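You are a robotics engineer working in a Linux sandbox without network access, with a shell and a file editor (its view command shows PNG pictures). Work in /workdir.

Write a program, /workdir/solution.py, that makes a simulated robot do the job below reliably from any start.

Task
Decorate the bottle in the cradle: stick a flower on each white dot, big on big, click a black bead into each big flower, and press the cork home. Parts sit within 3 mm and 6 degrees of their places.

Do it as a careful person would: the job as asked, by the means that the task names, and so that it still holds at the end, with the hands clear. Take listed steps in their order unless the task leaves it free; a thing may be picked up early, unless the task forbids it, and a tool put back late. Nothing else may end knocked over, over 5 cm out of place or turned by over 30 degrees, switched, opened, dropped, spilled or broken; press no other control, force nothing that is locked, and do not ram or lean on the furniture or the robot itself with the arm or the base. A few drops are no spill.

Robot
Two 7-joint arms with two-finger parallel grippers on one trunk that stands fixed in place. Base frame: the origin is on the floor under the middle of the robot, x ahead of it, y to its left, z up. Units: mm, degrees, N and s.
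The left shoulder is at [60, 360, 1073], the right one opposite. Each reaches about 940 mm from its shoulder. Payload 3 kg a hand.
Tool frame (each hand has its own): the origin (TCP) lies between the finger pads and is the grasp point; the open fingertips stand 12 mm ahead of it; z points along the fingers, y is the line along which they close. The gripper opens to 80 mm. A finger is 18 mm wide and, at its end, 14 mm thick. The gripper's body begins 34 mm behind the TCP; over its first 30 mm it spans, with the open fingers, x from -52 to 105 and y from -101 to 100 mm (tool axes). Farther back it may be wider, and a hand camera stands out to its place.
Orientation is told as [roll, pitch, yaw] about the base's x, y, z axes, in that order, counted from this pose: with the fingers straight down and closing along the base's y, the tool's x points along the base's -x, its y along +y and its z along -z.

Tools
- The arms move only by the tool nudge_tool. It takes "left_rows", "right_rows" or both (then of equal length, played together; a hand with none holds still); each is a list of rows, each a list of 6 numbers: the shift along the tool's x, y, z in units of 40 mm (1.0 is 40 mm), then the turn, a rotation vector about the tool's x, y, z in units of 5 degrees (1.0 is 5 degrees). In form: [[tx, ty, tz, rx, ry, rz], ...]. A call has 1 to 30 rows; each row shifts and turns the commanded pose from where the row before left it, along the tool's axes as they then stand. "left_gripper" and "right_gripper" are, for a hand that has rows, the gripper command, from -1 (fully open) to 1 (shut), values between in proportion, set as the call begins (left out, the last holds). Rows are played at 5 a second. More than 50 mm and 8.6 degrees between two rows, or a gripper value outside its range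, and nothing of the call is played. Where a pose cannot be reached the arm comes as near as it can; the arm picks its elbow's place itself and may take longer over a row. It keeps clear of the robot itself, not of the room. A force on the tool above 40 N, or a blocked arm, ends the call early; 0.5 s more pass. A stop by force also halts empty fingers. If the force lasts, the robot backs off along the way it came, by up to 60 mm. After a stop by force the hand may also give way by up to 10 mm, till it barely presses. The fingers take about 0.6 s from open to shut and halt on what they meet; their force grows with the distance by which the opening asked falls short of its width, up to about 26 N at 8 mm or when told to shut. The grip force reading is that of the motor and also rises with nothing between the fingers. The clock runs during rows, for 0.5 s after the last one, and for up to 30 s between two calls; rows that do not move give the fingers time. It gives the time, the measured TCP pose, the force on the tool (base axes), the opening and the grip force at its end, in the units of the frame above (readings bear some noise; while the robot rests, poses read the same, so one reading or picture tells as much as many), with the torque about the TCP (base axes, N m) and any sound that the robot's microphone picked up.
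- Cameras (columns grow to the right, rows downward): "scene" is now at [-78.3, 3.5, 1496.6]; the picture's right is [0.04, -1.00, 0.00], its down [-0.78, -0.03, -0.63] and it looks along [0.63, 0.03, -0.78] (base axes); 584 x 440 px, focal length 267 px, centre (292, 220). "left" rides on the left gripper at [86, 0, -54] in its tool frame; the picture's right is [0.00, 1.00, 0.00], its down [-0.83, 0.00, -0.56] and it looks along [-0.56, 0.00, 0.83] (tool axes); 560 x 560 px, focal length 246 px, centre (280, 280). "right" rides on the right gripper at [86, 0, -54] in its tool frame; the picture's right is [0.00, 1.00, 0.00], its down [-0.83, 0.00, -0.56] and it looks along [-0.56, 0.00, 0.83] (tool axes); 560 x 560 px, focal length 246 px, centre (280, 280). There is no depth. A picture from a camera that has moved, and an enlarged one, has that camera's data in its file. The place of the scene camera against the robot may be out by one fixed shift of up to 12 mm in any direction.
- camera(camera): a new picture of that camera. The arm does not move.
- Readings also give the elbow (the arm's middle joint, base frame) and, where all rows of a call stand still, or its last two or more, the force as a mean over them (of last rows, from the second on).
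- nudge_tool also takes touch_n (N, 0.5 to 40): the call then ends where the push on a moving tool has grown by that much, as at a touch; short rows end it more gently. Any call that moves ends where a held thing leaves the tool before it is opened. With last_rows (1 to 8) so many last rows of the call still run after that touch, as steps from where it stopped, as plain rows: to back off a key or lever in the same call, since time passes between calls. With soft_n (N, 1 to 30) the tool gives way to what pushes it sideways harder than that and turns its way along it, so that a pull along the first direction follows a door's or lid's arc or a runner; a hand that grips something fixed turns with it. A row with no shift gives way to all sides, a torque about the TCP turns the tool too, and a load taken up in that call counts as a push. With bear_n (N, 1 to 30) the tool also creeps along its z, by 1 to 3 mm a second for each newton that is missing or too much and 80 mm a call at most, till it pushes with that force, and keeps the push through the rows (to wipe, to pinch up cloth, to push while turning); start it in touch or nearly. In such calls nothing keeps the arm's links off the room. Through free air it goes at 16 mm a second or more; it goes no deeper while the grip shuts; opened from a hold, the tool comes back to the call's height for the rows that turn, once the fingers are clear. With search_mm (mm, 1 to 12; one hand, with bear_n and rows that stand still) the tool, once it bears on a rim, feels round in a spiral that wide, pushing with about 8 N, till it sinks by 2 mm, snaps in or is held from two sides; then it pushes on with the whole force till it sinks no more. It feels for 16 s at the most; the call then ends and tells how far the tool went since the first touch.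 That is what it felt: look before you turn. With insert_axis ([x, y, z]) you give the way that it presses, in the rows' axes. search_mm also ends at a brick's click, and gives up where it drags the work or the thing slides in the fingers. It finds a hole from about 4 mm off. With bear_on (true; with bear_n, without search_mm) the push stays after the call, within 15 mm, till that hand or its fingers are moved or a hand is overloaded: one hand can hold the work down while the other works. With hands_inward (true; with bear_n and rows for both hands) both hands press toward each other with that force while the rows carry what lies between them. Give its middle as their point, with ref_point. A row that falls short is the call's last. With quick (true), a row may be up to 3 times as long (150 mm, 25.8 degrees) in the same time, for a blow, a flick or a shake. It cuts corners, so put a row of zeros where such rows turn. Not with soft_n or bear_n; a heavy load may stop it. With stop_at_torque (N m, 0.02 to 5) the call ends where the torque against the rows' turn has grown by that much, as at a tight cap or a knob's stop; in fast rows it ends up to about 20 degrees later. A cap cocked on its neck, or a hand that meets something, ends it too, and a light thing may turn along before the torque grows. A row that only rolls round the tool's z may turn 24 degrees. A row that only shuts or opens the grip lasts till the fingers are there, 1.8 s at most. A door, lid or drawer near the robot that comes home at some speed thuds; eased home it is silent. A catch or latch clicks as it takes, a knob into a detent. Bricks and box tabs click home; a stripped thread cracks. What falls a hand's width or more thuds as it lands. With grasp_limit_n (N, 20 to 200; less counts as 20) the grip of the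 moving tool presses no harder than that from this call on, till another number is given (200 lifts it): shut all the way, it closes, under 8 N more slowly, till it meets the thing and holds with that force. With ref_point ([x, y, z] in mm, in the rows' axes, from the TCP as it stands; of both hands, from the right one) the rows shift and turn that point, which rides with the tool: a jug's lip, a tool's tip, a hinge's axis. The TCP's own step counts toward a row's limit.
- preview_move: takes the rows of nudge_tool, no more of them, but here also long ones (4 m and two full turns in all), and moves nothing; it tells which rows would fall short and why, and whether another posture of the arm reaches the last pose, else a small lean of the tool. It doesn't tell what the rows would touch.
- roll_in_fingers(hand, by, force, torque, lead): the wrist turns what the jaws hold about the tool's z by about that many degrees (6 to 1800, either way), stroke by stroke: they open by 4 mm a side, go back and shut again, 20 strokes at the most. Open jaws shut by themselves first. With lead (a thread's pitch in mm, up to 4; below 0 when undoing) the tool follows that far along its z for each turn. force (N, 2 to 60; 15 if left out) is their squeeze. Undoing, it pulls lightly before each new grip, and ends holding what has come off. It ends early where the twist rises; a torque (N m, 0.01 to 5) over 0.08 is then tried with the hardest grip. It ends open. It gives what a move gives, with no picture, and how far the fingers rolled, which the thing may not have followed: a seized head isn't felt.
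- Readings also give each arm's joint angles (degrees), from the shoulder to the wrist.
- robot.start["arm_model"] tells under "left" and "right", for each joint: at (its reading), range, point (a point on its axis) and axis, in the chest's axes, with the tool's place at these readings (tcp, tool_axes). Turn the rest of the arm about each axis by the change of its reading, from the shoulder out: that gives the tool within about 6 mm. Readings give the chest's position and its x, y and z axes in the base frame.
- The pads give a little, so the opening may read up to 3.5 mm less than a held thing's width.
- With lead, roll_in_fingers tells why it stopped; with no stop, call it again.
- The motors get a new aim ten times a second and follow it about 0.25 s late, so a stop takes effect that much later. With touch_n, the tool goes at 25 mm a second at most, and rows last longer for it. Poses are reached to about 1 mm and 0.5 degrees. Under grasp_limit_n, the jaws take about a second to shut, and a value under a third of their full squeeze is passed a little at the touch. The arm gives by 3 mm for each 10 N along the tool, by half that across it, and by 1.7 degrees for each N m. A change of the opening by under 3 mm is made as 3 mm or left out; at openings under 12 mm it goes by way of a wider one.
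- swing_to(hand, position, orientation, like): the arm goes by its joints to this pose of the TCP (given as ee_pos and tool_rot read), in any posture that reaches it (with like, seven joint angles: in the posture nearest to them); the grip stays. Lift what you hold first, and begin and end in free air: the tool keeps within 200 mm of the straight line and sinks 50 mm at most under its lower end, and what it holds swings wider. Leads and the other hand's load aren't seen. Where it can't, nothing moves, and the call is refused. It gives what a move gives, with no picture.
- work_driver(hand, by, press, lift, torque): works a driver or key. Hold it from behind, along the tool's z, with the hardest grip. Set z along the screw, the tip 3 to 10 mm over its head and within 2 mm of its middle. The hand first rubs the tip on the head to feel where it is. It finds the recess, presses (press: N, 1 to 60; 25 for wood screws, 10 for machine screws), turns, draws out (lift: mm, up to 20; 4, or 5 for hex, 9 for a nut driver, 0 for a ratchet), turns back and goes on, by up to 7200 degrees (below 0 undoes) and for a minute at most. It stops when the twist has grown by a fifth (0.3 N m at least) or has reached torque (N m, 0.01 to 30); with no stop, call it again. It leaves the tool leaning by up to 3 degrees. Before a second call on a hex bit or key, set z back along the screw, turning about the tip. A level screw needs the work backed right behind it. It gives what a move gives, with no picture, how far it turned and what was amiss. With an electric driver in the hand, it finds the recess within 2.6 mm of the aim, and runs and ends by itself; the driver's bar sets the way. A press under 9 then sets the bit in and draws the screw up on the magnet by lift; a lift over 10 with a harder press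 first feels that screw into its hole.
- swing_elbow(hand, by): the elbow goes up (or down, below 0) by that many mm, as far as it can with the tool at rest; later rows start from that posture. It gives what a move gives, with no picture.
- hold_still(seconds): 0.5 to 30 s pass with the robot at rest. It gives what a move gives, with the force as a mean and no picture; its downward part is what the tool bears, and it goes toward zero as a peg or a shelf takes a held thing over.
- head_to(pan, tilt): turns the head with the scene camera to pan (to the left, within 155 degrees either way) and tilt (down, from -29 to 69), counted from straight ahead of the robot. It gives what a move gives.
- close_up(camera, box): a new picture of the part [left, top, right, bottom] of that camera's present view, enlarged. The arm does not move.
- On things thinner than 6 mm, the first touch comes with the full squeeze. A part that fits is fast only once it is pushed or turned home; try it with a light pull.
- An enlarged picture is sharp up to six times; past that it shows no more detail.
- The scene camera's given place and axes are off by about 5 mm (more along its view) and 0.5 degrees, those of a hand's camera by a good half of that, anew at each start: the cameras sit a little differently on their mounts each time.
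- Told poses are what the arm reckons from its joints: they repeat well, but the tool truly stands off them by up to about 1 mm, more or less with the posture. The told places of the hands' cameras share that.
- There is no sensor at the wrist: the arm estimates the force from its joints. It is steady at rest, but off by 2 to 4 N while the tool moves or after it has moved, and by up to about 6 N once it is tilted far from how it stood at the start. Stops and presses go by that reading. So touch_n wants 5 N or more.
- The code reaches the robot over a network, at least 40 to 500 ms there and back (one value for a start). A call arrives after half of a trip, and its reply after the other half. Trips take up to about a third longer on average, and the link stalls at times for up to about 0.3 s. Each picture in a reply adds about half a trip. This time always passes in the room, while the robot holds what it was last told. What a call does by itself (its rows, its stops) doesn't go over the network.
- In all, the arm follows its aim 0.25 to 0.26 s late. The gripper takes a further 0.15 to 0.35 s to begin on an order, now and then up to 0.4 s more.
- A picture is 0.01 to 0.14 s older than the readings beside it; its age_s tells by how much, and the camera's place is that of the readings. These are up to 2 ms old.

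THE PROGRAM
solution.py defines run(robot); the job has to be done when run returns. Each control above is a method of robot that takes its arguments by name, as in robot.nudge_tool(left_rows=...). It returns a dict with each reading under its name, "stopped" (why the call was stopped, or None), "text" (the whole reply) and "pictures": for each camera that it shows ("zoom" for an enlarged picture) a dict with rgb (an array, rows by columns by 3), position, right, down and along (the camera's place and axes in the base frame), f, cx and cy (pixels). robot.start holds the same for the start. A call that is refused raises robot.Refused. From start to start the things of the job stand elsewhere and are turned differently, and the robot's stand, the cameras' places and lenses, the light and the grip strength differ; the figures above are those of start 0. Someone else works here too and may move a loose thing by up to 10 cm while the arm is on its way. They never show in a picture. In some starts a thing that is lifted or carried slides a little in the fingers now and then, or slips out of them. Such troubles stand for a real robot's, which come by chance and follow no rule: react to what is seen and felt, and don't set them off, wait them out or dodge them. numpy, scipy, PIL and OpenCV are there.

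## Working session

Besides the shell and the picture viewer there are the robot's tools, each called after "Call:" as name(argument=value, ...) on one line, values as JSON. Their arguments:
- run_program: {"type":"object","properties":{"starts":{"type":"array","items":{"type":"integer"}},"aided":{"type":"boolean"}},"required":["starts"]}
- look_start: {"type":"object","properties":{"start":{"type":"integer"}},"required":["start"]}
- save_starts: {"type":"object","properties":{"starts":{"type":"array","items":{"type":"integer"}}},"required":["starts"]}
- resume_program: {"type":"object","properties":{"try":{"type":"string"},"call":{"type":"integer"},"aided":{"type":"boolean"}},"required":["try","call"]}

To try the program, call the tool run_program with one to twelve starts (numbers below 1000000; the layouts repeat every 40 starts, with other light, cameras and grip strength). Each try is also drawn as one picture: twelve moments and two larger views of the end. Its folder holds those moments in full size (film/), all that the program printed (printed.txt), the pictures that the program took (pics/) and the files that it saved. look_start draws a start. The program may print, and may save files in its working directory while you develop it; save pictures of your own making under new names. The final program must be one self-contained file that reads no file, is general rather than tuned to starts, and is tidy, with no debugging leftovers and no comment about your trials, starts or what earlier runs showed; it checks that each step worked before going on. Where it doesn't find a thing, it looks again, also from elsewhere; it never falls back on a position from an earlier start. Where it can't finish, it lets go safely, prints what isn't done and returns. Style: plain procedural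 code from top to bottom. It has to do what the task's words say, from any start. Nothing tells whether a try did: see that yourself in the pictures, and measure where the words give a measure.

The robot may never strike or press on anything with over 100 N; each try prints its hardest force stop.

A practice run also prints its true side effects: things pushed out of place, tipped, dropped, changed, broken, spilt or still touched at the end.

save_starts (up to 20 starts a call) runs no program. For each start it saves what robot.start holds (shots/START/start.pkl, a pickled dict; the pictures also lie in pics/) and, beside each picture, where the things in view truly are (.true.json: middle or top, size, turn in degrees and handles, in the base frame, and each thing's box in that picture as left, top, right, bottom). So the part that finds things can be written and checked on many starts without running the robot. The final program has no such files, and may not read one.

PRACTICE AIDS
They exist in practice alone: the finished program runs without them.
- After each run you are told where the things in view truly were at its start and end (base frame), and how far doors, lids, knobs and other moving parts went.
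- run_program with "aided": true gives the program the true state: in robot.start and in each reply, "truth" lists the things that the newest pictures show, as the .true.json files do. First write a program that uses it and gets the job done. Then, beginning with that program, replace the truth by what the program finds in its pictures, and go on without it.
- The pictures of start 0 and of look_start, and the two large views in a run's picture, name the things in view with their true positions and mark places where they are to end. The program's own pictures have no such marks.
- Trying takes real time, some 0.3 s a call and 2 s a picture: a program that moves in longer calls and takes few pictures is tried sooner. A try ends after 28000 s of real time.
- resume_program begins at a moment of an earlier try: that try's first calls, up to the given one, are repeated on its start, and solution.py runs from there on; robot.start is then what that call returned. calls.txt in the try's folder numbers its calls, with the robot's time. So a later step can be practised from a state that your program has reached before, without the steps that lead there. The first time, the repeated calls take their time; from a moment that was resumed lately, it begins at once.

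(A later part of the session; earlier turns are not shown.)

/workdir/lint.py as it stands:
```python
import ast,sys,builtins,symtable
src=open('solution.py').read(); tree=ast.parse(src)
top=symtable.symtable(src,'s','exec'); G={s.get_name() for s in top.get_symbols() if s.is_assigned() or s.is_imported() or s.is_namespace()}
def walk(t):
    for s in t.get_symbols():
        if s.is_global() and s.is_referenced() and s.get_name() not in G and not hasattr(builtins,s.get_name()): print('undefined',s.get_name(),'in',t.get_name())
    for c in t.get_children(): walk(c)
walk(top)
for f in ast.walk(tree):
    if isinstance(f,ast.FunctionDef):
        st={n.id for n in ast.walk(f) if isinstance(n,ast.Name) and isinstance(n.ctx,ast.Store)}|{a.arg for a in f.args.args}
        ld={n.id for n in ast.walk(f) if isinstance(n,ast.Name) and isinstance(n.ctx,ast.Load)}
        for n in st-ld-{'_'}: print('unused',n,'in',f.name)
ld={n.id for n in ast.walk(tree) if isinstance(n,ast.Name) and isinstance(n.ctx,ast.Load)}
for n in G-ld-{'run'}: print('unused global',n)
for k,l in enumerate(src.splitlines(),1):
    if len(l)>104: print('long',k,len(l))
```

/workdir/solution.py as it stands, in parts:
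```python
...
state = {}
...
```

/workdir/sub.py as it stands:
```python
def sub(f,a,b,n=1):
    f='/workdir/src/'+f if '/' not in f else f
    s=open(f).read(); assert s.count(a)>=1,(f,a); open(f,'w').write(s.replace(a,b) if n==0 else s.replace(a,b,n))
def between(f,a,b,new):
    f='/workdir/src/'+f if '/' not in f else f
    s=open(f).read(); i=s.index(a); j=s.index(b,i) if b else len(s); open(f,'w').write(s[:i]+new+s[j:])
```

```bash
cd /workdir && cat mkfinal.sh; sed -n 1836,1846p solution.py; sed -n 1,420p solution.py
```

```text
#!/bin/bash
cd /workdir; cat src/[a-j]_*.py | grep -v '# DEV$' | python3 -c "
import sys; print(sys.stdin.read().rstrip())" > solution.py; python3 lint.py; python3 -m py_compile solution.py; grep -n "DEV\|say(\|log(\|dump(\|truth\|WHY" solution.py | grep -v "np.log("; wc solution.py


def with_either_hand(step, seat):
    """Do a step with the hand that reaches well and is at work or, failing that, with the other."""
    for hand in sorted(seat["hands"], key=lambda side: (side not in seat["flat"], side != state["busy"])):
        make_room_for(hand)
        if step(hand, seat):
            return
    raise Trouble(f"no hand can reach the {NAMES[seat['kind']]} in its place")


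"""Decorate the bottle in the cradle: flowers on the dots, beads in the big flowers, cork home.

Units are mm, degrees, N and s. A tool pose is [x, y, z, roll, pitch, yaw] in the base frame,
with the yaw counted on past half a turn, as the wrist winds up. The bench frame has its origin
in the middle of the bottle, u from the neck to the bottom, v to the back of the table, z up.
"""
from contextlib import suppress

import cv2
import numpy as np
from scipy.linalg import block_diag
from scipy.optimize import least_squares
from scipy.spatial.transform import Rotation

HANDS = ("left", "right")
UP = np.array([0.0, 0.0, 1.0])
STILL = [0.0] * 6
FINGERS_DOWN = np.diag([-1.0, 1.0, -1.0])
SHOULDERS = {"left": np.array([60, 360, 1073]), "right": np.array([60, -360, 1073])}
PARKED = {"left": [330, 480, 1130, 0, 0, 0], "right": [330, -480, 1130, 0, 0, 0]}

# The hand, in the tool frame.
CAMERA_PLACE = np.array([86.0, 0.0, -54.0])
CAMERA_SIGHT = np.array([-0.562, 0.0, 0.827])
PAD_NOTCHES = np.array([[8.75, 0.0, 3.4], [0.0, 0.0, -5.35]])
PAD_HALF_WIDTH = 9.0
FINGERTIP = 12.0
FINGER_THICKNESS = 14.0
# As the arm gives under a downward push, it slips away from its shoulder by one share of that
# give, and back along its fingers by another.
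SAG = 0.27
LENGTHWISE = 0.33
# The slope of the fingertips as they press a flower near the rounded edge of the bottle.
DIP = 0.13

# The work, in the bench frame. An obstacle is a column: u from, u to, v from, v to, how far
# it reaches out beyond that, and its top.
BOTTLE_TOP = 22.0
BOARD_TOP = -22.0
TABLE_TOP = -31.0
MOUTH = -102.5
TABLE = [-2000, 2000, -2000, 2000, 0, TABLE_TOP]
BOARD = [-272, 328, -150, 90, 0, BOARD_TOP]
SHEET = [155, 305, -105, 45, 0, BOARD_TOP + 1.5]
RACK = [-242, -112, -120, -90, 0, -14]
BOTTLE = [[-25, 73, -22, 22, 30, 15], [-25, 75, -22, 22, 24, BOTTLE_TOP],
          [-92, -55, -19, 19, 0, 19], [MOUTH, -92, -14, 14, 0, 15]]
CRADLE = [-18, 82, -65, 65, 0, -6]
END_STOP = [103, 118, -40, 40, 0, 2]
DARK_GAP = [92, 112, -42, 42, 0, 0]
GROUND = [TABLE, BOARD, SHEET, RACK, CRADLE, END_STOP] + BOTTLE
CORK_REST = [-236, -203, -16, 25, 0, -17]
CLUTTER = [[100, 460, 140, 900, 0, 135], [-400, 900, 225, 900, 0, 45], [-345, -95, 285, 900, 0, 280],
           [570, 900, 90, 900, 0, 100], [-900, -380, 120, 900, 0, 230]]
FIXTURES = GROUND + [CORK_REST] + CLUTTER
WORK_AREA = [[-310, 530, -178, 130, 0, 0], [-310, 100, 130, 190, 0, 0]]
PLAN_U, PLAN_V = np.meshgrid(np.arange(-36, 94, 0.4), np.arange(-37, 37, 0.4))

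FAMILY = {"big": "flower", "small": "flower", "bead": "bead", "cork": "cork"}
NAMES = {"big": "big flower", "small": "small flower", "bead": "bead", "cork": "cork"}
# How far below its origin a part bears on its seat, and how far short of it the grip may leave it.
SHOULDER = {"big": 4.5, "small": 4.5, "bead": 3.9, "cork": 9.5}
MAY_STOP_SHORT = {"big": 0.1, "small": 0.1, "bead": 3.2, "cork": 6.0}
# Half the length and half the width of the patch where a pad touches a part.
CONTACT = {"big": (3.3, 5), "small": (3.3, 3.2), "bead": (3.3, 1.5), "cork": (7, 4)}
SURE = 1.3

state = {}


class Trouble(Exception):
    """A step did not work out."""


# ---------------------------------------------------------------- geometry

def unit(vector):
    return vector / np.linalg.norm(vector, axis=-1, keepdims=True)


def turn(rotation_vector):
    """Rotation matrix of a rotation vector in degrees."""
    return Rotation.from_rotvec(rotation_vector, degrees=True).as_matrix()


def angle_between(a, b):
    return np.degrees(np.arccos(np.clip(unit(a) @ unit(b), -1, 1)))


def cheapest(costs, count):
    """The places of the lowest costs, leaving out the infinite ones."""
    return [k for k in np.argsort(costs)[:count] if np.isfinite(costs[k])]


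def axes_of(poses):
    """Tool axes, as columns, of one pose or of a list of poses."""
    angles = np.asarray(poses, float)[..., 3:]
    return Rotation.from_euler("xyz", angles, degrees=True).as_matrix() @ FINGERS_DOWN


def angles_of(axes):
    """Roll, pitch and yaw of tool axes."""
    turned = axes @ FINGERS_DOWN
    return np.degrees(np.stack([np.arctan2(turned[..., 2, 1], turned[..., 2, 2]),
                                -np.arcsin(turned[..., 2, 0].clip(-1, 1)),
                                np.arctan2(turned[..., 1, 0], turned[..., 0, 0])], -1))


def pose_with(point, in_tool, roll, pitch, yaw):
    """The pose with these angles that brings a point of the tool frame to a point in the room."""
    pose = np.array([0, 0, 0, roll, pitch, yaw], float)
    pose[:3] = point - axes_of(pose) @ in_tool
    return pose


def shifted(pose, shift):
    return np.asarray(pose, float) + np.r_[shift, 0, 0, 0]


def to_bench(points):
    return (points - state["bench"]["centre"]) @ state["bench"]["axes"]


def from_bench(points):
    return np.asarray(points, float) @ state["bench"]["axes"].T + state["bench"]["centre"]


def path_through(poses, step, swing):
    """Poses along straight legs, at most `step` mm and `swing` degrees apart."""
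    path = [np.asarray(poses[0], float)]
    for goal in poses[1:]:
        leg = goal - path[-1]
        count = np.ceil(max(np.linalg.norm(leg[:3]) / step, np.linalg.norm(leg[3:]) / swing))
        path += list(np.linspace(path[-1], goal, int(count) + 1)[1:])


# ---------------------------------------------------------------- reach and clearance

def arm_chain(hand, joints):
    """Joint points, joint axes, TCP and tool axes for rows of joint angles."""
    start = state["robot"].start
    model = start["arm_model"][hand]
    axes = np.tile(np.array(start["chest axes"]).T, (len(joints), 1, 1))
    origin = np.tile(start["chest position"], (len(joints), 1))
    points, lines = [], []
    for k, (point, axis) in enumerate(zip(model["point"], model["axis"])):
        points.append(axes @ point + origin)
        lines.append(axes @ axis)
        axes = axes @ turn(np.outer(joints[:, k] - model["at"][k], axis))
        origin = points[-1] - axes @ point
    tool_axes = Rotation.from_matrix(np.array(model["tool_axes"]).T).as_matrix()
    return np.stack(points, 1), np.stack(lines, 1), axes @ model["tcp"] + origin, axes @ tool_axes


def strain(hand, poses):
    """How awkward each pose is for the arm: near 0 when easy, infinite when out of reach."""
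    start = state["robot"].start
    model = start["arm_model"][hand]
    low, high = np.array(model["range"]).T
    low[3] = 38
    middle, half = (low + high) / 2, (high - low) / 2
    first = np.r_[start[hand + "_ee_pos"], start[hand + "_tool_rot"]]
    joints = np.tile(model["at"], (len(poses), 1))
    for share in np.r_[np.linspace(0.05, 1, 20), np.ones(12)]:
        aim = first + share * (poses - first)
        points, lines, tcp, axes = arm_chain(hand, joints)
        twist = Rotation.from_matrix(axes_of(aim) @ axes.transpose(0, 2, 1)).as_rotvec()
        error = np.c_[(aim[:, :3] - tcp) / 300, twist]
        slopes = np.concatenate([np.cross(lines, tcp[:, None] - points) / 300, lines], 2)
        inverse = slopes @ np.linalg.inv(slopes.transpose(0, 2, 1) @ slopes + 1e-3 * np.eye(6))
        relax = -0.25 * ((joints - middle) / half) ** 9
        error_left = error - np.einsum("njk,nj->nk", slopes, relax)
        change = np.degrees(relax + np.einsum("njk,nk->nj", inverse, error_left))
        joints = np.clip(joints + np.clip(change, -25, 25), low, high)
    slack = np.minimum(joints - low, high - joints).min(1)
    wrist = to_bench(points[:, 4])[:, None]
    fine = (np.abs(error).max(1) < 0.01) & (slack > 6) & (gap_to(wrist, FIXTURES)[:, 0] > 70)
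    return np.where(fine, 12 / slack.clip(1), np.inf)


def block(xs, ys, zs, radius):
    """Balls (x, y, z, radius) on a grid."""
    return np.stack(np.meshgrid(xs, ys, zs, [radius]), -1).reshape(-1, 4)


def fingertips(opening):
    """The ends of the fingers as balls without a radius, in the tool frame."""
    across = np.outer([-1, 1], opening / 2 + np.linspace(0, FINGER_THICKNESS, 3)).ravel()
    return block(np.linspace(-1, 1, 5) * PAD_HALF_WIDTH, across, [FINGERTIP, 4, -4], 0)


def hand_balls(opening):
    """The hand as balls in the tool frame."""
    roots = np.outer([-1, 1], opening / 2 + np.array([8, 21])).ravel()
    across = np.linspace(-96, 96, 17)
    return np.vstack([
        fingertips(opening),
        block([-6, 6], roots, [-20, -29], 8),
        block([-13, 0, 13], across, [-41], 11),
        block([-22, 22], across, [-56, -74, -92], 14),
        block([-47, -35], [-14, 0, 14], [-53, -69, -85], 13),
        block([95], [0], [-68], 26),
        block([50, 70], [0], [-80], 19),
        block([0], [0], [-135, -175, -215], 60),
        block([50], [50], [-135], 38)])


def gap_beside(points, column):
    """Level distance from points of the bench frame to a column, below 0 within it."""
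    u0, u1, v0, v1, beyond, _ = column
    u = np.maximum(u0 - points[..., 0], points[..., 0] - u1)
    v = np.maximum(v0 - points[..., 1], points[..., 1] - v1)
    return np.hypot(u.clip(0), v.clip(0)) + np.maximum(u, v).clip(max=0) - beyond


def gap_to(points, columns):
    """Distance from points of the bench frame to the nearest column, below 0 inside one."""
    nearest = np.full(points.shape[:-1], np.inf)
    for column in columns:
        beside, above = gap_beside(points, column), points[..., 2] - column[5]
        gap = np.hypot(beside.clip(0), above.clip(0)) + np.maximum(beside, above).clip(max=0)
        nearest = np.minimum(nearest, gap)
    return nearest


def ground_under(points, columns, margin=0):
    """The highest top of the columns that lie under points of the bench frame."""
    return np.max([np.where(gap_beside(points, column) <= margin, column[5], -np.inf)
                   for column in columns], 0)


def screened(points, eye):
    """Which points the bottle, its cradle or the board hide from an eye."""
    sights = unit(eye - points)[..., None, :] * np.array([3, 7, 12, 18, 25, 33, 45, 60])[:, None]
    return gap_to(to_bench(points[..., None, :] + sights), GROUND[1:]).min(-1) < -1.2


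def carried(poses, points):
    """Points of the tool frame in the room, for each pose."""
    poses = np.asarray(poses)
    return points @ np.swapaxes(axes_of(poses), -1, -2) + poses[..., None, :3]


def clearance(poses, opening, columns):
    """The least gap between the hand and the columns, for each pose."""
    balls = hand_balls(opening)
    return (gap_to(to_bench(carried(poses, balls[:, :3])), columns) - balls[:, 3]).min(1)


def fitted():
    """The parts that are in their seats."""
    return [seat["part"] for seat in state["seats"] if seat["part"]]


def obstacles(but=None):
    """The fixtures and a round column for every known part, but for the one named.

    A part that was only sighted, not measured, gets a margin.
    """
    columns = list(FIXTURES)
    for part in state["loose"] + fitted():
        if part is not but and part["sure"] > SURE:
            points, margin = to_bench(points_of(part)), 0 if "match" in part else 8
            u, v, _ = (points.min(0) + points.max(0)) / 2
            radius = np.hypot(*(points[:, :2] - [u, v]).T).max()
            columns.append([u, u, v, v, radius + margin, points[:, 2].max() + 2 * margin])
    return columns


# ---------------------------------------------------------------- moving

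def note(reply, hand=None, yaw_near=0.0):
    """Keep the readings of a reply."""
    for side in HANDS:
        arm = state[side]
        pose = np.r_[reply[side + "_ee_pos"], reply[side + "_tool_rot"]]
        near = yaw_near if side == hand else arm["pose"][5]
        pose[5] += 360 * round((near - pose[5]) / 360)
        arm["pose"] = pose
        arm["joints"] = np.array(reply[side + "_joint angles"])
        arm["opening"] = reply[side + "_opening"]
        arm["force"] = np.array(reply[side + "_wrist_force"])
    sounds = str(reply.get("heard"))
    if "snap" in sounds or "pop" in sounds:
        state["snapped"] = sounds.rfind("snap") > sounds.rfind("pop")


def rows_along(path):
    axes = axes_of(path)
    shifts = np.einsum("nji,nj->ni", axes[:-1], np.diff(path[:, :3], axis=0))
    turns = Rotation.from_matrix(axes[:-1].transpose(0, 2, 1) @ axes[1:]).as_rotvec(degrees=True)
    return np.c_[shifts / 40, turns / 5].tolist()


def play(hand, rows, yaw_near=None, opening=None, **options):
    """One call of nudge_tool. Tells why it stopped early, or None."""
    if opening is not None:
        options[hand + "_gripper"] = float(np.clip(1 - opening / 40, -1, 1))
    reply = state["robot"].nudge_tool(**{hand + "_rows": rows}, **options)
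    note(reply, hand, state[hand]["pose"][5] if yaw_near is None else yaw_near)
    return reply["stopped"]


def go(hand, poses, step=40, **options):
    """Move through the poses along straight legs. Tells why it stopped early, or None."""
    path = path_through([state[hand]["pose"]] + list(poses), step, 8)
    for first in range(0, len(path) - 1, 28):
        piece = path[first:first + 29]
        piece[0] = state[hand]["pose"] if first == 0 else piece[0]
        rest = [STILL] * 2 if first + 29 >= len(path) else []
        stopped = play(hand, rows_along(piece) + rest, piece[:, 5].mean(), **options)
        if stopped:
            return stopped
    return None


def set_opening(hand, opening):
    play(hand, [STILL] * 4, opening=opening)


def in_reach(hand, poses):
    """Ask the robot whether it can follow these legs from where it stands."""
    path = path_through([state[hand]["pose"]] + list(poses), 150, 25)
    if len(path) > 31:
        path = path_through([state[hand]["pose"]] + list(poses), 400, 60)
    try:
        reply = state["robot"].preview_move(**{hand + "_rows": rows_along(path)})
    except state["robot"].Refused:
        return False
    return "every row is in reach" in reply["text"]


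def route(hand, goal, opening, drawn_in):
    """Legs to a pose, as low over the obstacles as is safe, or None.

    With `drawn_in`, the hand does its turning upright and so many mm nearer to its shoulder,
    where it turns freely; a hand that holds a part stays well within the board for that.
    """
    start, columns = state[hand]["pose"], obstacles()
    ends = clearance(np.array([start, goal]), opening, columns).min()
    for level in (-100, 20, 55, 80, 110, 150, 210, 280):
        legs = [shifted(pose, UP * max(0, from_bench(UP * level)[2] - pose[2]))
                for pose in (start, goal)]
        if drawn_in is not None:
            places = [pose[:3] + drawn_in * unit((SHOULDERS[hand] - pose[:3]) * [1, 1, 0])
                      for pose in legs]
            if state[hand]["held"]:
                places = from_bench(np.maximum(to_bench(np.array(places)), [-230, -90, -99]))
            legs[1:1] = [np.r_[place, 0, 0, pose[5]] for place, pose in zip(places, legs)]
        if clearance(path_through(legs, 12, 6), opening, columns).min() > 14:
            whole = path_through([start] + legs + [goal], 12, 6)
            if clearance(whole, opening, columns).min() > min(ends, 3) - 1:
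                return legs + [goal]
    return None


def move(hand, poses, **options):
    """Move through the poses, where nothing should stop the hand."""
    stopped = go(hand, poses, **options)
    if stopped:
        raise Trouble(f"the {hand} arm was stopped: {stopped}")


def travel(hand, goal, opening=None, then=()):
    """Go to a pose over the obstacles, if it and the poses after it can be reached."""
    arm = state[hand]
    for drawn_in in (None, 0, 90, 200, -100):
        legs = route(hand, goal, max(arm["opening"], opening or 0), drawn_in)
        if legs and in_reach(hand, legs + list(then)):
            move(hand, legs, step=20 if arm["held"] else 40, opening=opening)
            if np.abs(goal - arm["pose"]).max() > 1.5:
                move(hand, [goal])
            return np.abs(goal - arm["pose"]).max() < 3
    return False


def effort(hand, poses):
    """A cost for the way from where the hand stands to each pose."""
    change = poses - state[hand]["pose"]
    return np.linalg.norm(change[:, :3], axis=1) / 600 + np.linalg.norm(change[:, 3:], axis=1) / 200


def shoulder_twist(hand):
    """How far the arm has drifted toward a posture with its shoulder turned backward."""
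    return np.abs(state[hand]["joints"][[0, 2]]).max()


def park(hand):
    """Take the hand up and back to its own side, out of the other one's way, and unwind the arm."""
    robot, arm, goal = state["robot"], state[hand], np.array(PARKED[hand], float)

    def away():
        return np.abs(goal - arm["pose"]).max() > 10

    for _ in range(3):
        if away():
            raised = shifted(arm["pose"], UP * np.clip(980 - arm["pose"][2], 0, 120))
            inward = np.r_[450, raised[1], max(raised[2], 1050), 0, 0, raised[5] / 2]
            ways = [[raised, inward, goal], [raised, goal], [inward, goal], [goal]]
            go(hand, next((way for way in ways if in_reach(hand, way)), ways[0]))
    if arm["pose"][2] > 1050 and (away() or shoulder_twist(hand) > 35):
        with suppress(robot.Refused):
            note(robot.swing_to(hand=hand, position=PARKED[hand][:3], orientation=PARKED[hand][3:],
                                like=list(robot.start[hand + "_joint angles"])), hand)
    if away():
        raise Trouble(f"the {hand} arm did not get out of the way")


def other_hand(hand):
    return HANDS[1 - HANDS.index(hand)]


def follow(bottle):
    """Carry the seats and the parts in them along to where the bottle now lies."""
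    old, state["bottle"] = state["bottle"], bottle
    change = bottle["axes"] @ old["axes"].T
    for thing in state["seats"] + fitted():
        thing["centre"] = bottle["centre"] + change @ (thing["centre"] - old["centre"])
        thing["axes"] = change @ thing["axes"]
```

```bash
cd /workdir && PYTHONPATH=/workdir python3 - <<'E'
from sub import sub
import glob
f=[p for p in glob.glob('src/*.py') if 'def with_either_hand' in open(p).read()][0]
sub(f,'''    for hand in sorted(seat["hands"], key=lambda side: (side not in seat["flat"], side != state["busy"])):
''','''    hands = sorted(seat["hands"], key=lambda side: (side not in seat["flat"], side != state["busy"]))
    for hand in hands:
''')
E
./mkfinal.sh; sed -n 420,900p solution.py
```

```text
 2025 11549 91726 solution.py
        thing["axes"] = change @ thing["axes"]


def make_room_for(hand):
    """Park the other hand, and go by this one's own measure of the bench."""
    park(other_hand(hand))
    state["busy"] = hand
    own = state[hand].get("bench", state["bench"])
    shift = own["centre"] - state["bench"]["centre"]
    follow(dict(state["bottle"], centre=state["bottle"]["centre"] + shift))
    state["bench"] = own


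# ---------------------------------------------------------------- pictures

def as_view(picture, camera):
    """A picture with the place and axes of its camera, corrected by the calibration."""
    axes = np.array([picture["right"], picture["down"], picture["along"]]).T
    view = {"rgb": picture["rgb"], "f": picture["f"], "mid": np.r_[picture["cx"], picture["cy"]],
            "eye": np.array(picture["position"]), "axes": axes, "camera": camera}
    if camera in HANDS:
        view.update(pose=state[camera]["pose"], opening=state[camera]["opening"])
        view = remounted(view, state[camera]["mount"])
    return view


def remounted(view, mount):
    """The view after a shift and a turn of its camera on the mount, and a shift in the room."""
    eye = view["eye"] + view["axes"] @ mount[:3] + mount[6:]
    return dict(view, eye=eye, axes=view["axes"] @ turn(mount[3:6]))


def pixels_of(view, points):
    seen = (points - view["eye"]) @ view["axes"]
    return view["mid"] + view["f"] * seen[..., :2] / seen[..., 2:]


def rays_of(view, pixels):
    flat = (np.asarray(pixels, float) - view["mid"]) / view["f"]
    return np.concatenate([flat, np.ones_like(flat[..., :1])], -1) @ view["axes"].T


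def on_level(view, pixels, height):
    """Where the pixels lie on a level plane."""
    rays = rays_of(view, pixels)
    return view["eye"] + rays * (height - view["eye"][2]) / rays[..., 2:]


def scale_at(view, point):
    """Pixels for each mm at a point."""
    return view["f"] / ((point - view["eye"]) @ view["axes"][:, 2])


def picture(camera):
    return as_view(state["robot"].camera(camera=camera)["pictures"][camera], camera)


def enlarged(camera, middle, half, size=(560, 560)):
    """An enlarged picture of a square about a pixel."""
    half = int(np.clip(half, size[0] / 12 + 1, min(size) / 2))
    left, top = np.clip(np.round(middle).astype(int) - half, 0, np.array(size) - 2 * half).tolist()
    reply = state["robot"].close_up(camera=camera, box=[left, top, left + 2 * half, top + 2 * half])
    return as_view(reply["pictures"]["zoom"], camera)


def close_up(hand, point, radius):
    """An enlarged picture, from the hand's camera, of what lies within a radius of a point."""
    arm = state[hand]
    tool = axes_of(arm["pose"])
    axes = np.c_[[0, 1, 0], np.cross(CAMERA_SIGHT, [0, 1, 0]), CAMERA_SIGHT]
    lens = state["robot"].start["pictures"][hand]
    view = remounted({"eye": arm["pose"][:3] + tool @ CAMERA_PLACE, "axes": tool @ axes,
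                      "f": lens["f"], "mid": np.r_[lens["cx"], lens["cy"]]}, arm["mount"])
    return enlarged(hand, pixels_of(view, point), 1.1 * radius * scale_at(view, point))


def face(hand, point, distance, sights=(-UP,), aside=0):
    """Bring the hand's camera to face a point, looking so many degrees aside of the sights."""
    aim = CAMERA_PLACE + CAMERA_SIGHT * distance
    poses = np.array([pose_with(point, aim, 0, pitch, yaw)
                      for pitch in range(-30, 46, 15) for yaw in range(-240, 241, 20)])
    poses = poses[clearance(poses, 80, obstacles()) > 20]
    if not len(poses):
        return False
    apart = np.min([angle_between(axes_of(poses) @ CAMERA_SIGHT, sight) for sight in sights], 0)
    hidden = screened(point + revolved([(9, 3)], 6), carried(poses, CAMERA_PLACE[None])).mean(1)
    cost = strain(hand, poses) + effort(hand, poses) + np.abs(apart - aside) / 12 + 3 * hidden
    make_room_for(hand)
    return any(travel(hand, poses[k], 80) for k in cheapest(cost, 15))


def smooth_colours(view, blur=1.0):
    """Red, green and blue of a picture, with the grain taken out."""
    return cv2.GaussianBlur(view["rgb"].astype(np.float32), (0, 0), blur).transpose(2, 0, 1)


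def blobs(mask, least):
    """The connected patches of a mask, largest first, each as an array of pixels."""
    _, labels, stats, _ = cv2.connectedComponentsWithStats(mask.astype(np.uint8))
    order = [k for k in 1 + np.argsort(-stats[1:, 4]) if stats[k, 4] >= least]
    return [np.argwhere(labels == k)[:, ::-1] + 0.5 for k in order[:60]]


def filled(view, pixels, grow=0):
    """A mask of the hull round these pixels, grown by so many pixels."""
    mask = np.zeros(view["rgb"].shape[:2], np.uint8)
    hull = cv2.convexHull(np.clip(pixels, -5000, 5000).astype(np.int32))
    cv2.fillConvexPoly(mask, hull, 1)
    if grow >= 1:
        cv2.polylines(mask, [hull], True, 1, int(2 * grow))
    return mask > 0


def sample(image, pixels):
    grid = (pixels - 0.5).astype(np.float32)
    return cv2.remap(image, grid[..., 0], grid[..., 1], cv2.INTER_LINEAR,
                     borderMode=cv2.BORDER_REPLICATE)


def find_circle(view, image, centre, radius, reach, surface=np.asarray):
    """The rim of a disc, level or laid on a surface, that is brighter than its surroundings.

    Gives its centre, its radius and the share of the rim that was seen.
    """
    angles = np.linspace(0, 2 * np.pi, 60, endpoint=False)
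    spokes = np.c_[np.cos(angles), np.sin(angles)]
    oval = np.c_[np.cos(2 * angles), np.sin(2 * angles)]
    for reach in (reach, reach / 2, reach / 4):
        radii = np.linspace(radius - reach, radius + reach, 61)
        flat = spokes[:, None] * radii[:, None]
        shades = sample(image, pixels_of(view, surface(centre + flat @ np.eye(2, 3))))
        drops = cv2.GaussianBlur(-np.gradient(shades, axis=1), (0, 1), 2)
        rim = flat[np.arange(len(flat)), drops.argmax(1)]
        fit = least_squares(lambda x: np.linalg.norm(rim - x[:2], axis=1) - x[2] - oval @ x[3:],
                            [0, 0, radius, 0, 0], loss="cauchy", f_scale=reach / 10)
        centre, radius = centre + np.r_[fit.x[:2], 0], fit.x[2]
    limit = 0.1 + 0.6 / scale_at(view, centre)
    return centre, radius, np.mean((np.abs(fit.fun) < limit) & (drops.max(1) > 0))


# ---------------------------------------------------------------- shapes

def revolved(profile, count=24):
    """Points round the z axis for a profile of (radius, z)."""
    angles = np.linspace(0, 2 * np.pi, count, endpoint=False)
    return np.array([[r * np.cos(a), r * np.sin(a), z] for r, z in profile for a in angles])


def flower_shape(spread, length, width):
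    """Five oval petals with rounded tops, the first one along x."""
    profile = [(0.92, -4.5), (1, -2), (0.99, 2.1), (0.86, 3.6), (0.55, 4.5)]
    petal = revolved(profile) * [length, width, 1] + [spread, 0, 0]
    petal = np.vstack([petal, revolved([(2, -4.5), (2, 4.5)], 10)])
    return [petal @ turn(UP * 72 * k).T for k in range(5)]


def bottle_shape():
    """The flat bottle on its side, in the bench frame."""
    rings = [(-52, 22, 18), (-48, 34, 20), (-38, 46.5, 22), (-24, 51.5, 22), (94, 47.5, 22),
             (100, 45, 20), (102.5, 40, 16)]
    angles = np.linspace(0, 2 * np.pi, 40, endpoint=False)
    across, high = [np.sign(w) * np.abs(w) ** 0.5 for w in (np.cos(angles), np.sin(angles))]
    body = [np.c_[np.full(len(angles), u), across * v, high * z] for u, v, z in rings]
    neck = revolved([(13.5, -102), (15, -100), (17.5, -86)])[:, [2, 0, 1]]
    return [np.vstack(body), neck]


# A shape is a list of convex pieces. A part has its origin in the middle of the band where it
# is gripped, and goes in along its -z.
HEADS = {"bead": [(5.35, -3.9), (5.8, -3.3), (5.8, 3.5), (3.4, 6)],
         "cork": [(14.5, -9.5), (15.9, -8.5), (15.9, 7.5), (13.8, 9.5)]}
SHAPES = {
    "big": flower_shape(8.7, 5.25, 5.45),
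    "small": flower_shape(5.35, 3.65, 3.55),
    "bead": [revolved(HEADS["bead"]), revolved([(1.5, -9.9), (2.25, -8.6), (2.25, -3)])],
    "cork": [revolved(HEADS["cork"]), revolved([(8.5, -25.5), (10.5, -23), (10.5, -9)])],
    "bottle": bottle_shape()}
COMPASS = np.array([[np.cos(a), np.sin(a)] for a in np.arange(48) * np.pi / 24])


def points_of(part):
    return np.vstack(SHAPES[part["kind"]]) @ part["axes"].T + part["centre"]


def radius_of(part):
    return SHAPES[part["kind"]][0][:, 0].max()


def thickness_of(part):
    return np.ptp(np.vstack(SHAPES[part["kind"]]), axis=0).min()


def top_of(part):
    return part["centre"] + part["axes"][:, 2] * SHAPES[part["kind"]][0][:, 2].max()


def tilt_of(part):
    return angle_between(part["axes"][:, 2], UP)


def outline_of(view, pixels):
    """How far a patch of pixels reaches in each direction of the picture."""
    hull = cv2.convexHull(pixels.astype(np.float32))[:, 0]
    ends = hull[(hull @ COMPASS.T).argmax(0)]
    inside = ((ends > 2) & (ends < np.array(view["rgb"].shape[1::-1]) - 2)).all(1)
    return {"view": view, "reach": (ends * COMPASS).sum(1) + 0.3, "use": inside}


def fit_shape(part, outlines, shift=(50, 50, 50), twist=(0.01, 0.01, 90), soft=1):
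    """Move a part till it fills its outlines.

    `shift` and `twist` tell how far it may be off along and about each axis of the room.
    The result has a "misfit" in mm.
    """
    def moved(x):
        return dict(part, centre=part["centre"] + x[:3], axes=turn(x[3:]) @ part["axes"])

    def misses(x):
        points = points_of(moved(x))
        return np.concatenate([
            line["use"] * ((pixels_of(line["view"], points) @ COMPASS.T).max(0) - line["reach"])
            / scale_at(line["view"], part["centre"]) for line in outlines])

    def residuals(x):
        errors = misses(x)
        return np.r_[errors / (1 + (errors / soft) ** 2) ** 0.25, x / np.r_[shift, twist]]

    x = least_squares(residuals, np.full(6, 0.01), x_scale=[1, 1, 1, 5, 5, 5], max_nfev=30).x
    return dict(moved(x), misfit=np.abs(misses(x)).mean())


# ---------------------------------------------------------------- the bottle and the cameras

def blue_patches(view, least):
    red, green, blue = smooth_colours(view)
    mask = (blue > 1.6 * red + 12) & (blue > 1.2 * green)
    return blobs(cv2.morphologyEx(mask.astype(np.uint8), cv2.MORPH_CLOSE, np.ones((3, 3))), least)


def white_patches(view, patch):
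    """The white patches that lie within a blue one."""
    red, _, blue = smooth_colours(view)
    body = filled(view, patch)
    white = body & (red > 0.72 * blue) & (blue > 0.8 * red) & (red > 0.5 * np.median(blue[body]))
    return blobs(white, max(6, len(patch) / 400))


def dot_count(view, patch):
    """How many filled ellipses of white a blue patch has."""
    count = 0
    for spot in white_patches(view, patch):
        long, short = np.sqrt(np.linalg.eigvalsh(np.cov(spot.T)))[::-1]
        count += long < 3 * short and abs(len(spot) / (4 * np.pi * long * short) - 1) < 0.05
    return count


def fit_bottle(view, patch):
    """The level bottle that best fills a blue patch."""
    ray = rays_of(view, patch.mean(0))
    distance = view["f"] * np.sqrt(15000 / filled(view, patch).sum())
    guesses = [{"kind": "bottle", "centre": view["eye"] + ray * distance, "axes": turn(UP * yaw)}
               for yaw in range(0, 360, 45)]
    fits = [fit_shape(guess, [outline_of(view, patch)], (500,) * 3, (0.01, 0.01, 500), soft=2)
            for guess in guesses]
    return min(fits, key=lambda fit: fit["misfit"])


def find_bottle():
    """Look round with the head for the blue bottle that has white dots."""
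    robot = state["robot"]
    pan, tilt = robot.start["head pan, tilt"]
    for aim in [None, (pan - 20, tilt), (pan + 20, tilt), (0, 35), (0, 65), (-45, 50), (45, 50)]:
        if aim:
            robot.head_to(pan=aim[0], tilt=aim[1])
        scene = picture("scene")
        size = scene["rgb"].shape[1::-1]
        for patch in blue_patches(scene, 80)[:5]:
            view = enlarged("scene", patch.mean(0), 0.7 * np.ptp(patch, axis=0).max(), size)
            for body in blue_patches(view, 3000)[:2]:
                if dot_count(view, body) >= 3:
                    bottle = fit_bottle(view, body)
                    if bottle["misfit"] < 4:
                        return bottle
    raise Trouble("the bottle with the white dots was not found")


def dots_in(view, patch, height):
    """Centre and radius of each white dot that a view shows, on a level plane."""
    red = smooth_colours(view)[0]
    dots = []
    for spot in white_patches(view, patch):
        points = on_level(view, spot, height)
        radius = np.sqrt(2 * points[:, :2].var(0).sum())
        if 4 < radius < 14:
            centre, radius, seen = find_circle(view, red, points.mean(0), radius, 2.5)
            if seen > 0.7:
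                dots.append((centre, radius))
    return dots


def paint_level(across):
    """The height of the bottle's rounded top, so far from its middle line."""
    return 22.4 * (1 - np.abs(across / 50) ** 3.5) ** (1 / 3.5)


def on_paint(points):
    """The places on the bottle's top that lie under or over these points."""
    bottle = state["bottle"]
    across = ((points - bottle["centre"]) @ bottle["axes"][:, 1]).clip(-45, 45)
    return points * [1, 1, 0] + np.multiply.outer(bottle["centre"][2] + paint_level(across), UP)


def paint_plan(view, bottle):
    """The paint on the bottle's top, drawn to scale from a view, and how much of it shows."""
    top = np.dstack([PLAN_U, PLAN_V, paint_level(PLAN_V)]) @ bottle["axes"].T + bottle["centre"]
    pixels = pixels_of(view, top)
    hidden = hidden_by_hand(view).copy()
    for part in fitted():
        hidden |= filled(view, pixels_of(view, points_of(part)), 2.5 * scale_at(view, part["centre"]))
    red, green, blue = [sample(colour, pixels) for colour in true_colours(view)]
    shows = ((sample(hidden.astype(np.float32), pixels) == 0) & (red < 1.5 * blue + 10)
             & ((pixels > 2) & (pixels < len(hidden) - 2)).all(2)
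             & ((top - view["eye"]) @ view["axes"][:, 2] > 20))
    paint = np.clip((green + 2) / (blue + 2), 0.3, 1.1)
    return paint, cv2.erode(shows.astype(np.float32), np.ones((5, 5)))


def by_its_paint(bottle, view):
    """The bottle, shifted and turned till its paint lies where the view shows it."""
    def detail(image, shows, blur):
        fine, coarse = [cv2.GaussianBlur(image * shows, (0, 0), width)
                        / (cv2.GaussianBlur(shows, (0, 0), width) + 1e-4) for width in (blur, 4 * blur)]
        return (fine - coarse) / (np.std((fine - coarse)[shows > 0]) + 1e-6)

    for blur in (6, 6, 3, 3, 1.5, 1.5, 1.5):
        paint, shows = paint_plan(view, bottle)
        if shows.mean() < 0.05:
            raise Trouble("the paint of the bottle is not in sight")
        now, bare = detail(paint, shows, blur), detail(state["paint"], shows, blur)
        along_v, along_u = np.gradient((now + bare) / 2, PLAN_V[:, 0], PLAN_U[0])
        around = np.radians(PLAN_U * along_v - PLAN_V * along_u)
        slopes = np.dstack([along_u, along_v, around])[shows > 0]
        errors = (bare - now)[shows > 0]
        u, v, yaw = np.linalg.solve(slopes.T @ slopes + np.eye(3), slopes.T @ errors)
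        bottle = dict(bottle, centre=bottle["centre"] + bottle["axes"] @ [u, v, 0],
                      axes=turn(UP * yaw) @ bottle["axes"])
    return dict(bottle, match=np.mean((now * bare)[shows > 0]))


def notch_pixels(view):
    """The two black notches between the shut finger pads, or None."""
    shade = cv2.GaussianBlur(np.log(view["rgb"].mean(2) + 6), (0, 0), 3)
    pits = np.minimum(*[cv2.morphologyEx(shade, cv2.MORPH_BLACKHAT, np.ones(size))
                        for size in ((1, 25), (25, 1))])
    spots = blobs(pits > max(0.2, 0.4 * pits.max()), 12)
    spots = [(spot.mean(0), sample(pits, spot.mean(0)[None, None])[0, 0]) for spot in spots]
    expected = pixels_of(view, view["pose"][:3] + PAD_NOTCHES @ axes_of(view["pose"]).T)
    apart = expected[1, 1] - expected[0, 1]
    pairs = [(depth_a * depth_b, np.array([a, b])) for a, depth_a in spots for b, depth_b in spots
             if abs(a[0] - b[0]) < 8 and 0.82 < (b[1] - a[1]) / apart < 1.25]
    return max(pairs, key=lambda pair: pair[0])[1] if pairs else None


def calibration_views(hand):
    """Views of the bottle from above and from well-spread sides."""
    views = []
    for aside in (0, 38, 38, 38):
        sights = [view["axes"][:, 2] for view in views] or [-UP]
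        if face(hand, from_bench(UP * BOTTLE_TOP), 230, sights, aside):
            views.append(close_up(hand, from_bench([0, 0, 0]), 135))
    return views


def feel_height(hand):
    """The height of the dots by a light touch on the bottle, or None; pictures tell it less well."""
    above = on_paint(from_bench([14, 0, 0])) + 7 * UP
    depth = press(hand, above, -UP, 10, 0.5, None)
    return None if depth is None or depth > 16 else above[2] - depth - 0.4


def calibrate(hand):
    """Find how the hand's camera truly sits, and with it the bottle and its dots."""
    arm = state[hand]
    arm["mount"] = np.zeros(9)
    views = calibration_views(hand)
    if len(views) < 2:
        return False
    set_opening(hand, 0)
    shut = enlarged(hand, [280, 380], 55)
    notches = notch_pixels(shut)
    views = [view for view in views if blue_patches(view, 3000)]
    patches = [blue_patches(view, 3000)[0] for view in views]
    if len(views) < 2:
        return False
    offset = np.mean([view["pose"][:3] + axes_of(view["pose"]) @ CAMERA_PLACE - view["eye"]
                      for view in views + [shut]], 0)

    outlines = [outline_of(view, patch) for view, patch in zip(views, patches)]
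    bottle = fit_shape(state["bench"], outlines)
    if bottle["misfit"] > 5:
        return False
    state["bench"] = state["bottle"] = bottle
    felt = feel_height(hand)
    height = felt or bottle["centre"][2] + BOTTLE_TOP
    dots, sightings = [], []
    for view, patch in zip(views, patches):
        for centre, radius in dots_in(view, patch, height):
            near = [k for k, dot in enumerate(dots) if np.linalg.norm(dot[0] - centre) < 16]
            if not near:
                dots.append((centre, radius))
            sightings.append((view, pixels_of(view, centre), near[0] if near else len(dots) - 1))

    def residuals(x):
        mount = np.r_[x[:6], offset]
        centres = np.c_[x[7:].reshape(-1, 2), np.full(len(dots), x[6])]
        errors = [(pixels_of(remounted(view, mount), centres[k]) - pixel) / scale_at(view, centres[k])
                  for view, pixel, k in sightings]
        if notches is not None:
            marks = shut["pose"][:3] + PAD_NOTCHES @ axes_of(shut["pose"]).T
            errors += list(3 * (pixels_of(remounted(shut, mount), marks) - notches)
                           / scale_at(shut, marks[0]))
        return np.r_[np.ravel(errors), x[:3] / 30, x[3:6], 4 * bool(felt) * (x[6] - height)]

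    if len(sightings) < 8:
        return False
    x = np.r_[np.zeros(6), height, np.ravel([dot[0][:2] for dot in dots])]
    x = least_squares(residuals, x, loss="soft_l1", f_scale=0.5).x
    if np.median(np.abs(residuals(x))) > 0.6:
        return False
    arm["mount"] = np.r_[x[:6], offset]
    outlines = [dict(line, view=remounted(line["view"], arm["mount"])) for line in outlines]
    bottle["centre"][2] = x[6] - BOTTLE_TOP
    bottle = fit_shape(bottle, outlines, (50, 50, 0.01))
    if bottle["misfit"] > 1.5:
        return False
    state["bench"] = state["bottle"] = arm["bench"] = bottle
    arm["dots"] = [{"centre": to_bench(np.r_[x[7 + 2 * k:9 + 2 * k], x[6]]), "radius": dot[1]}
                   for k, dot in enumerate(dots) if sum(s[2] == k for s in sightings) >= 2]
    white = np.median([view["rgb"][int(pixel[1]), int(pixel[0])] for view, pixel, _ in sightings], 0)
    arm["white"] = white / white[1]
    return True


# ---------------------------------------------------------------- seeing the parts

def true_colours(view):
    """Red, green and blue of a hand camera's picture, without the camera's colour cast."""
    white = state[view["camera"]]["white"].astype(np.float32)
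    return smooth_colours(view, 1.2) / white[:, None, None] + 2


def shade_of(view, family):
    """A picture in which parts of a family are darker than what lies round them."""
    if family not in view:
        red, green, blue = true_colours(view)
        if family == "rims":
            shade = 0.25 * np.sqrt(np.dstack([red, green, blue]))
        elif family == "flower":
            shade = 3 * np.clip(blue / green + np.abs(red / green - 1.12) / 2, 0.3, 1)
        elif family == "bead":
            shade = 0.35 * np.sqrt(np.abs(red - blue) + np.abs(red - green) + 0.5 * green)
        else:
            shade = (5 * np.clip(green / red, 0.72, 0.86) + 0.8 * np.log(green)
                     + 2 * np.clip(blue / red - 1.3, 0, 1))
        view[family] = shade
    return view[family]


def hidden_by_hand(view):
    """A mask of the fingers and the gripper's body in a hand camera's picture."""
    if "hidden" not in view:
        inner = view["opening"] / 2
        boxes = [block([-30, 33], [-100, 100], [-60, -33], 0)]
        for side in (-1, 1):
            boxes.append(block([-9.5, 9.5], side * (inner + np.array([0, 15])), [-8, 12.5], 0))
            boxes.append(block([-12, 12], side * (inner + np.array([0, 30])), [-34, -8], 0))
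        corners = [view["pose"][:3] + box[:, :3] @ axes_of(view["pose"]).T for box in boxes]
        view["hidden"] = np.any([filled(view, pixels_of(view, box), 3) for box in corners], 0)
    return view["hidden"]
```

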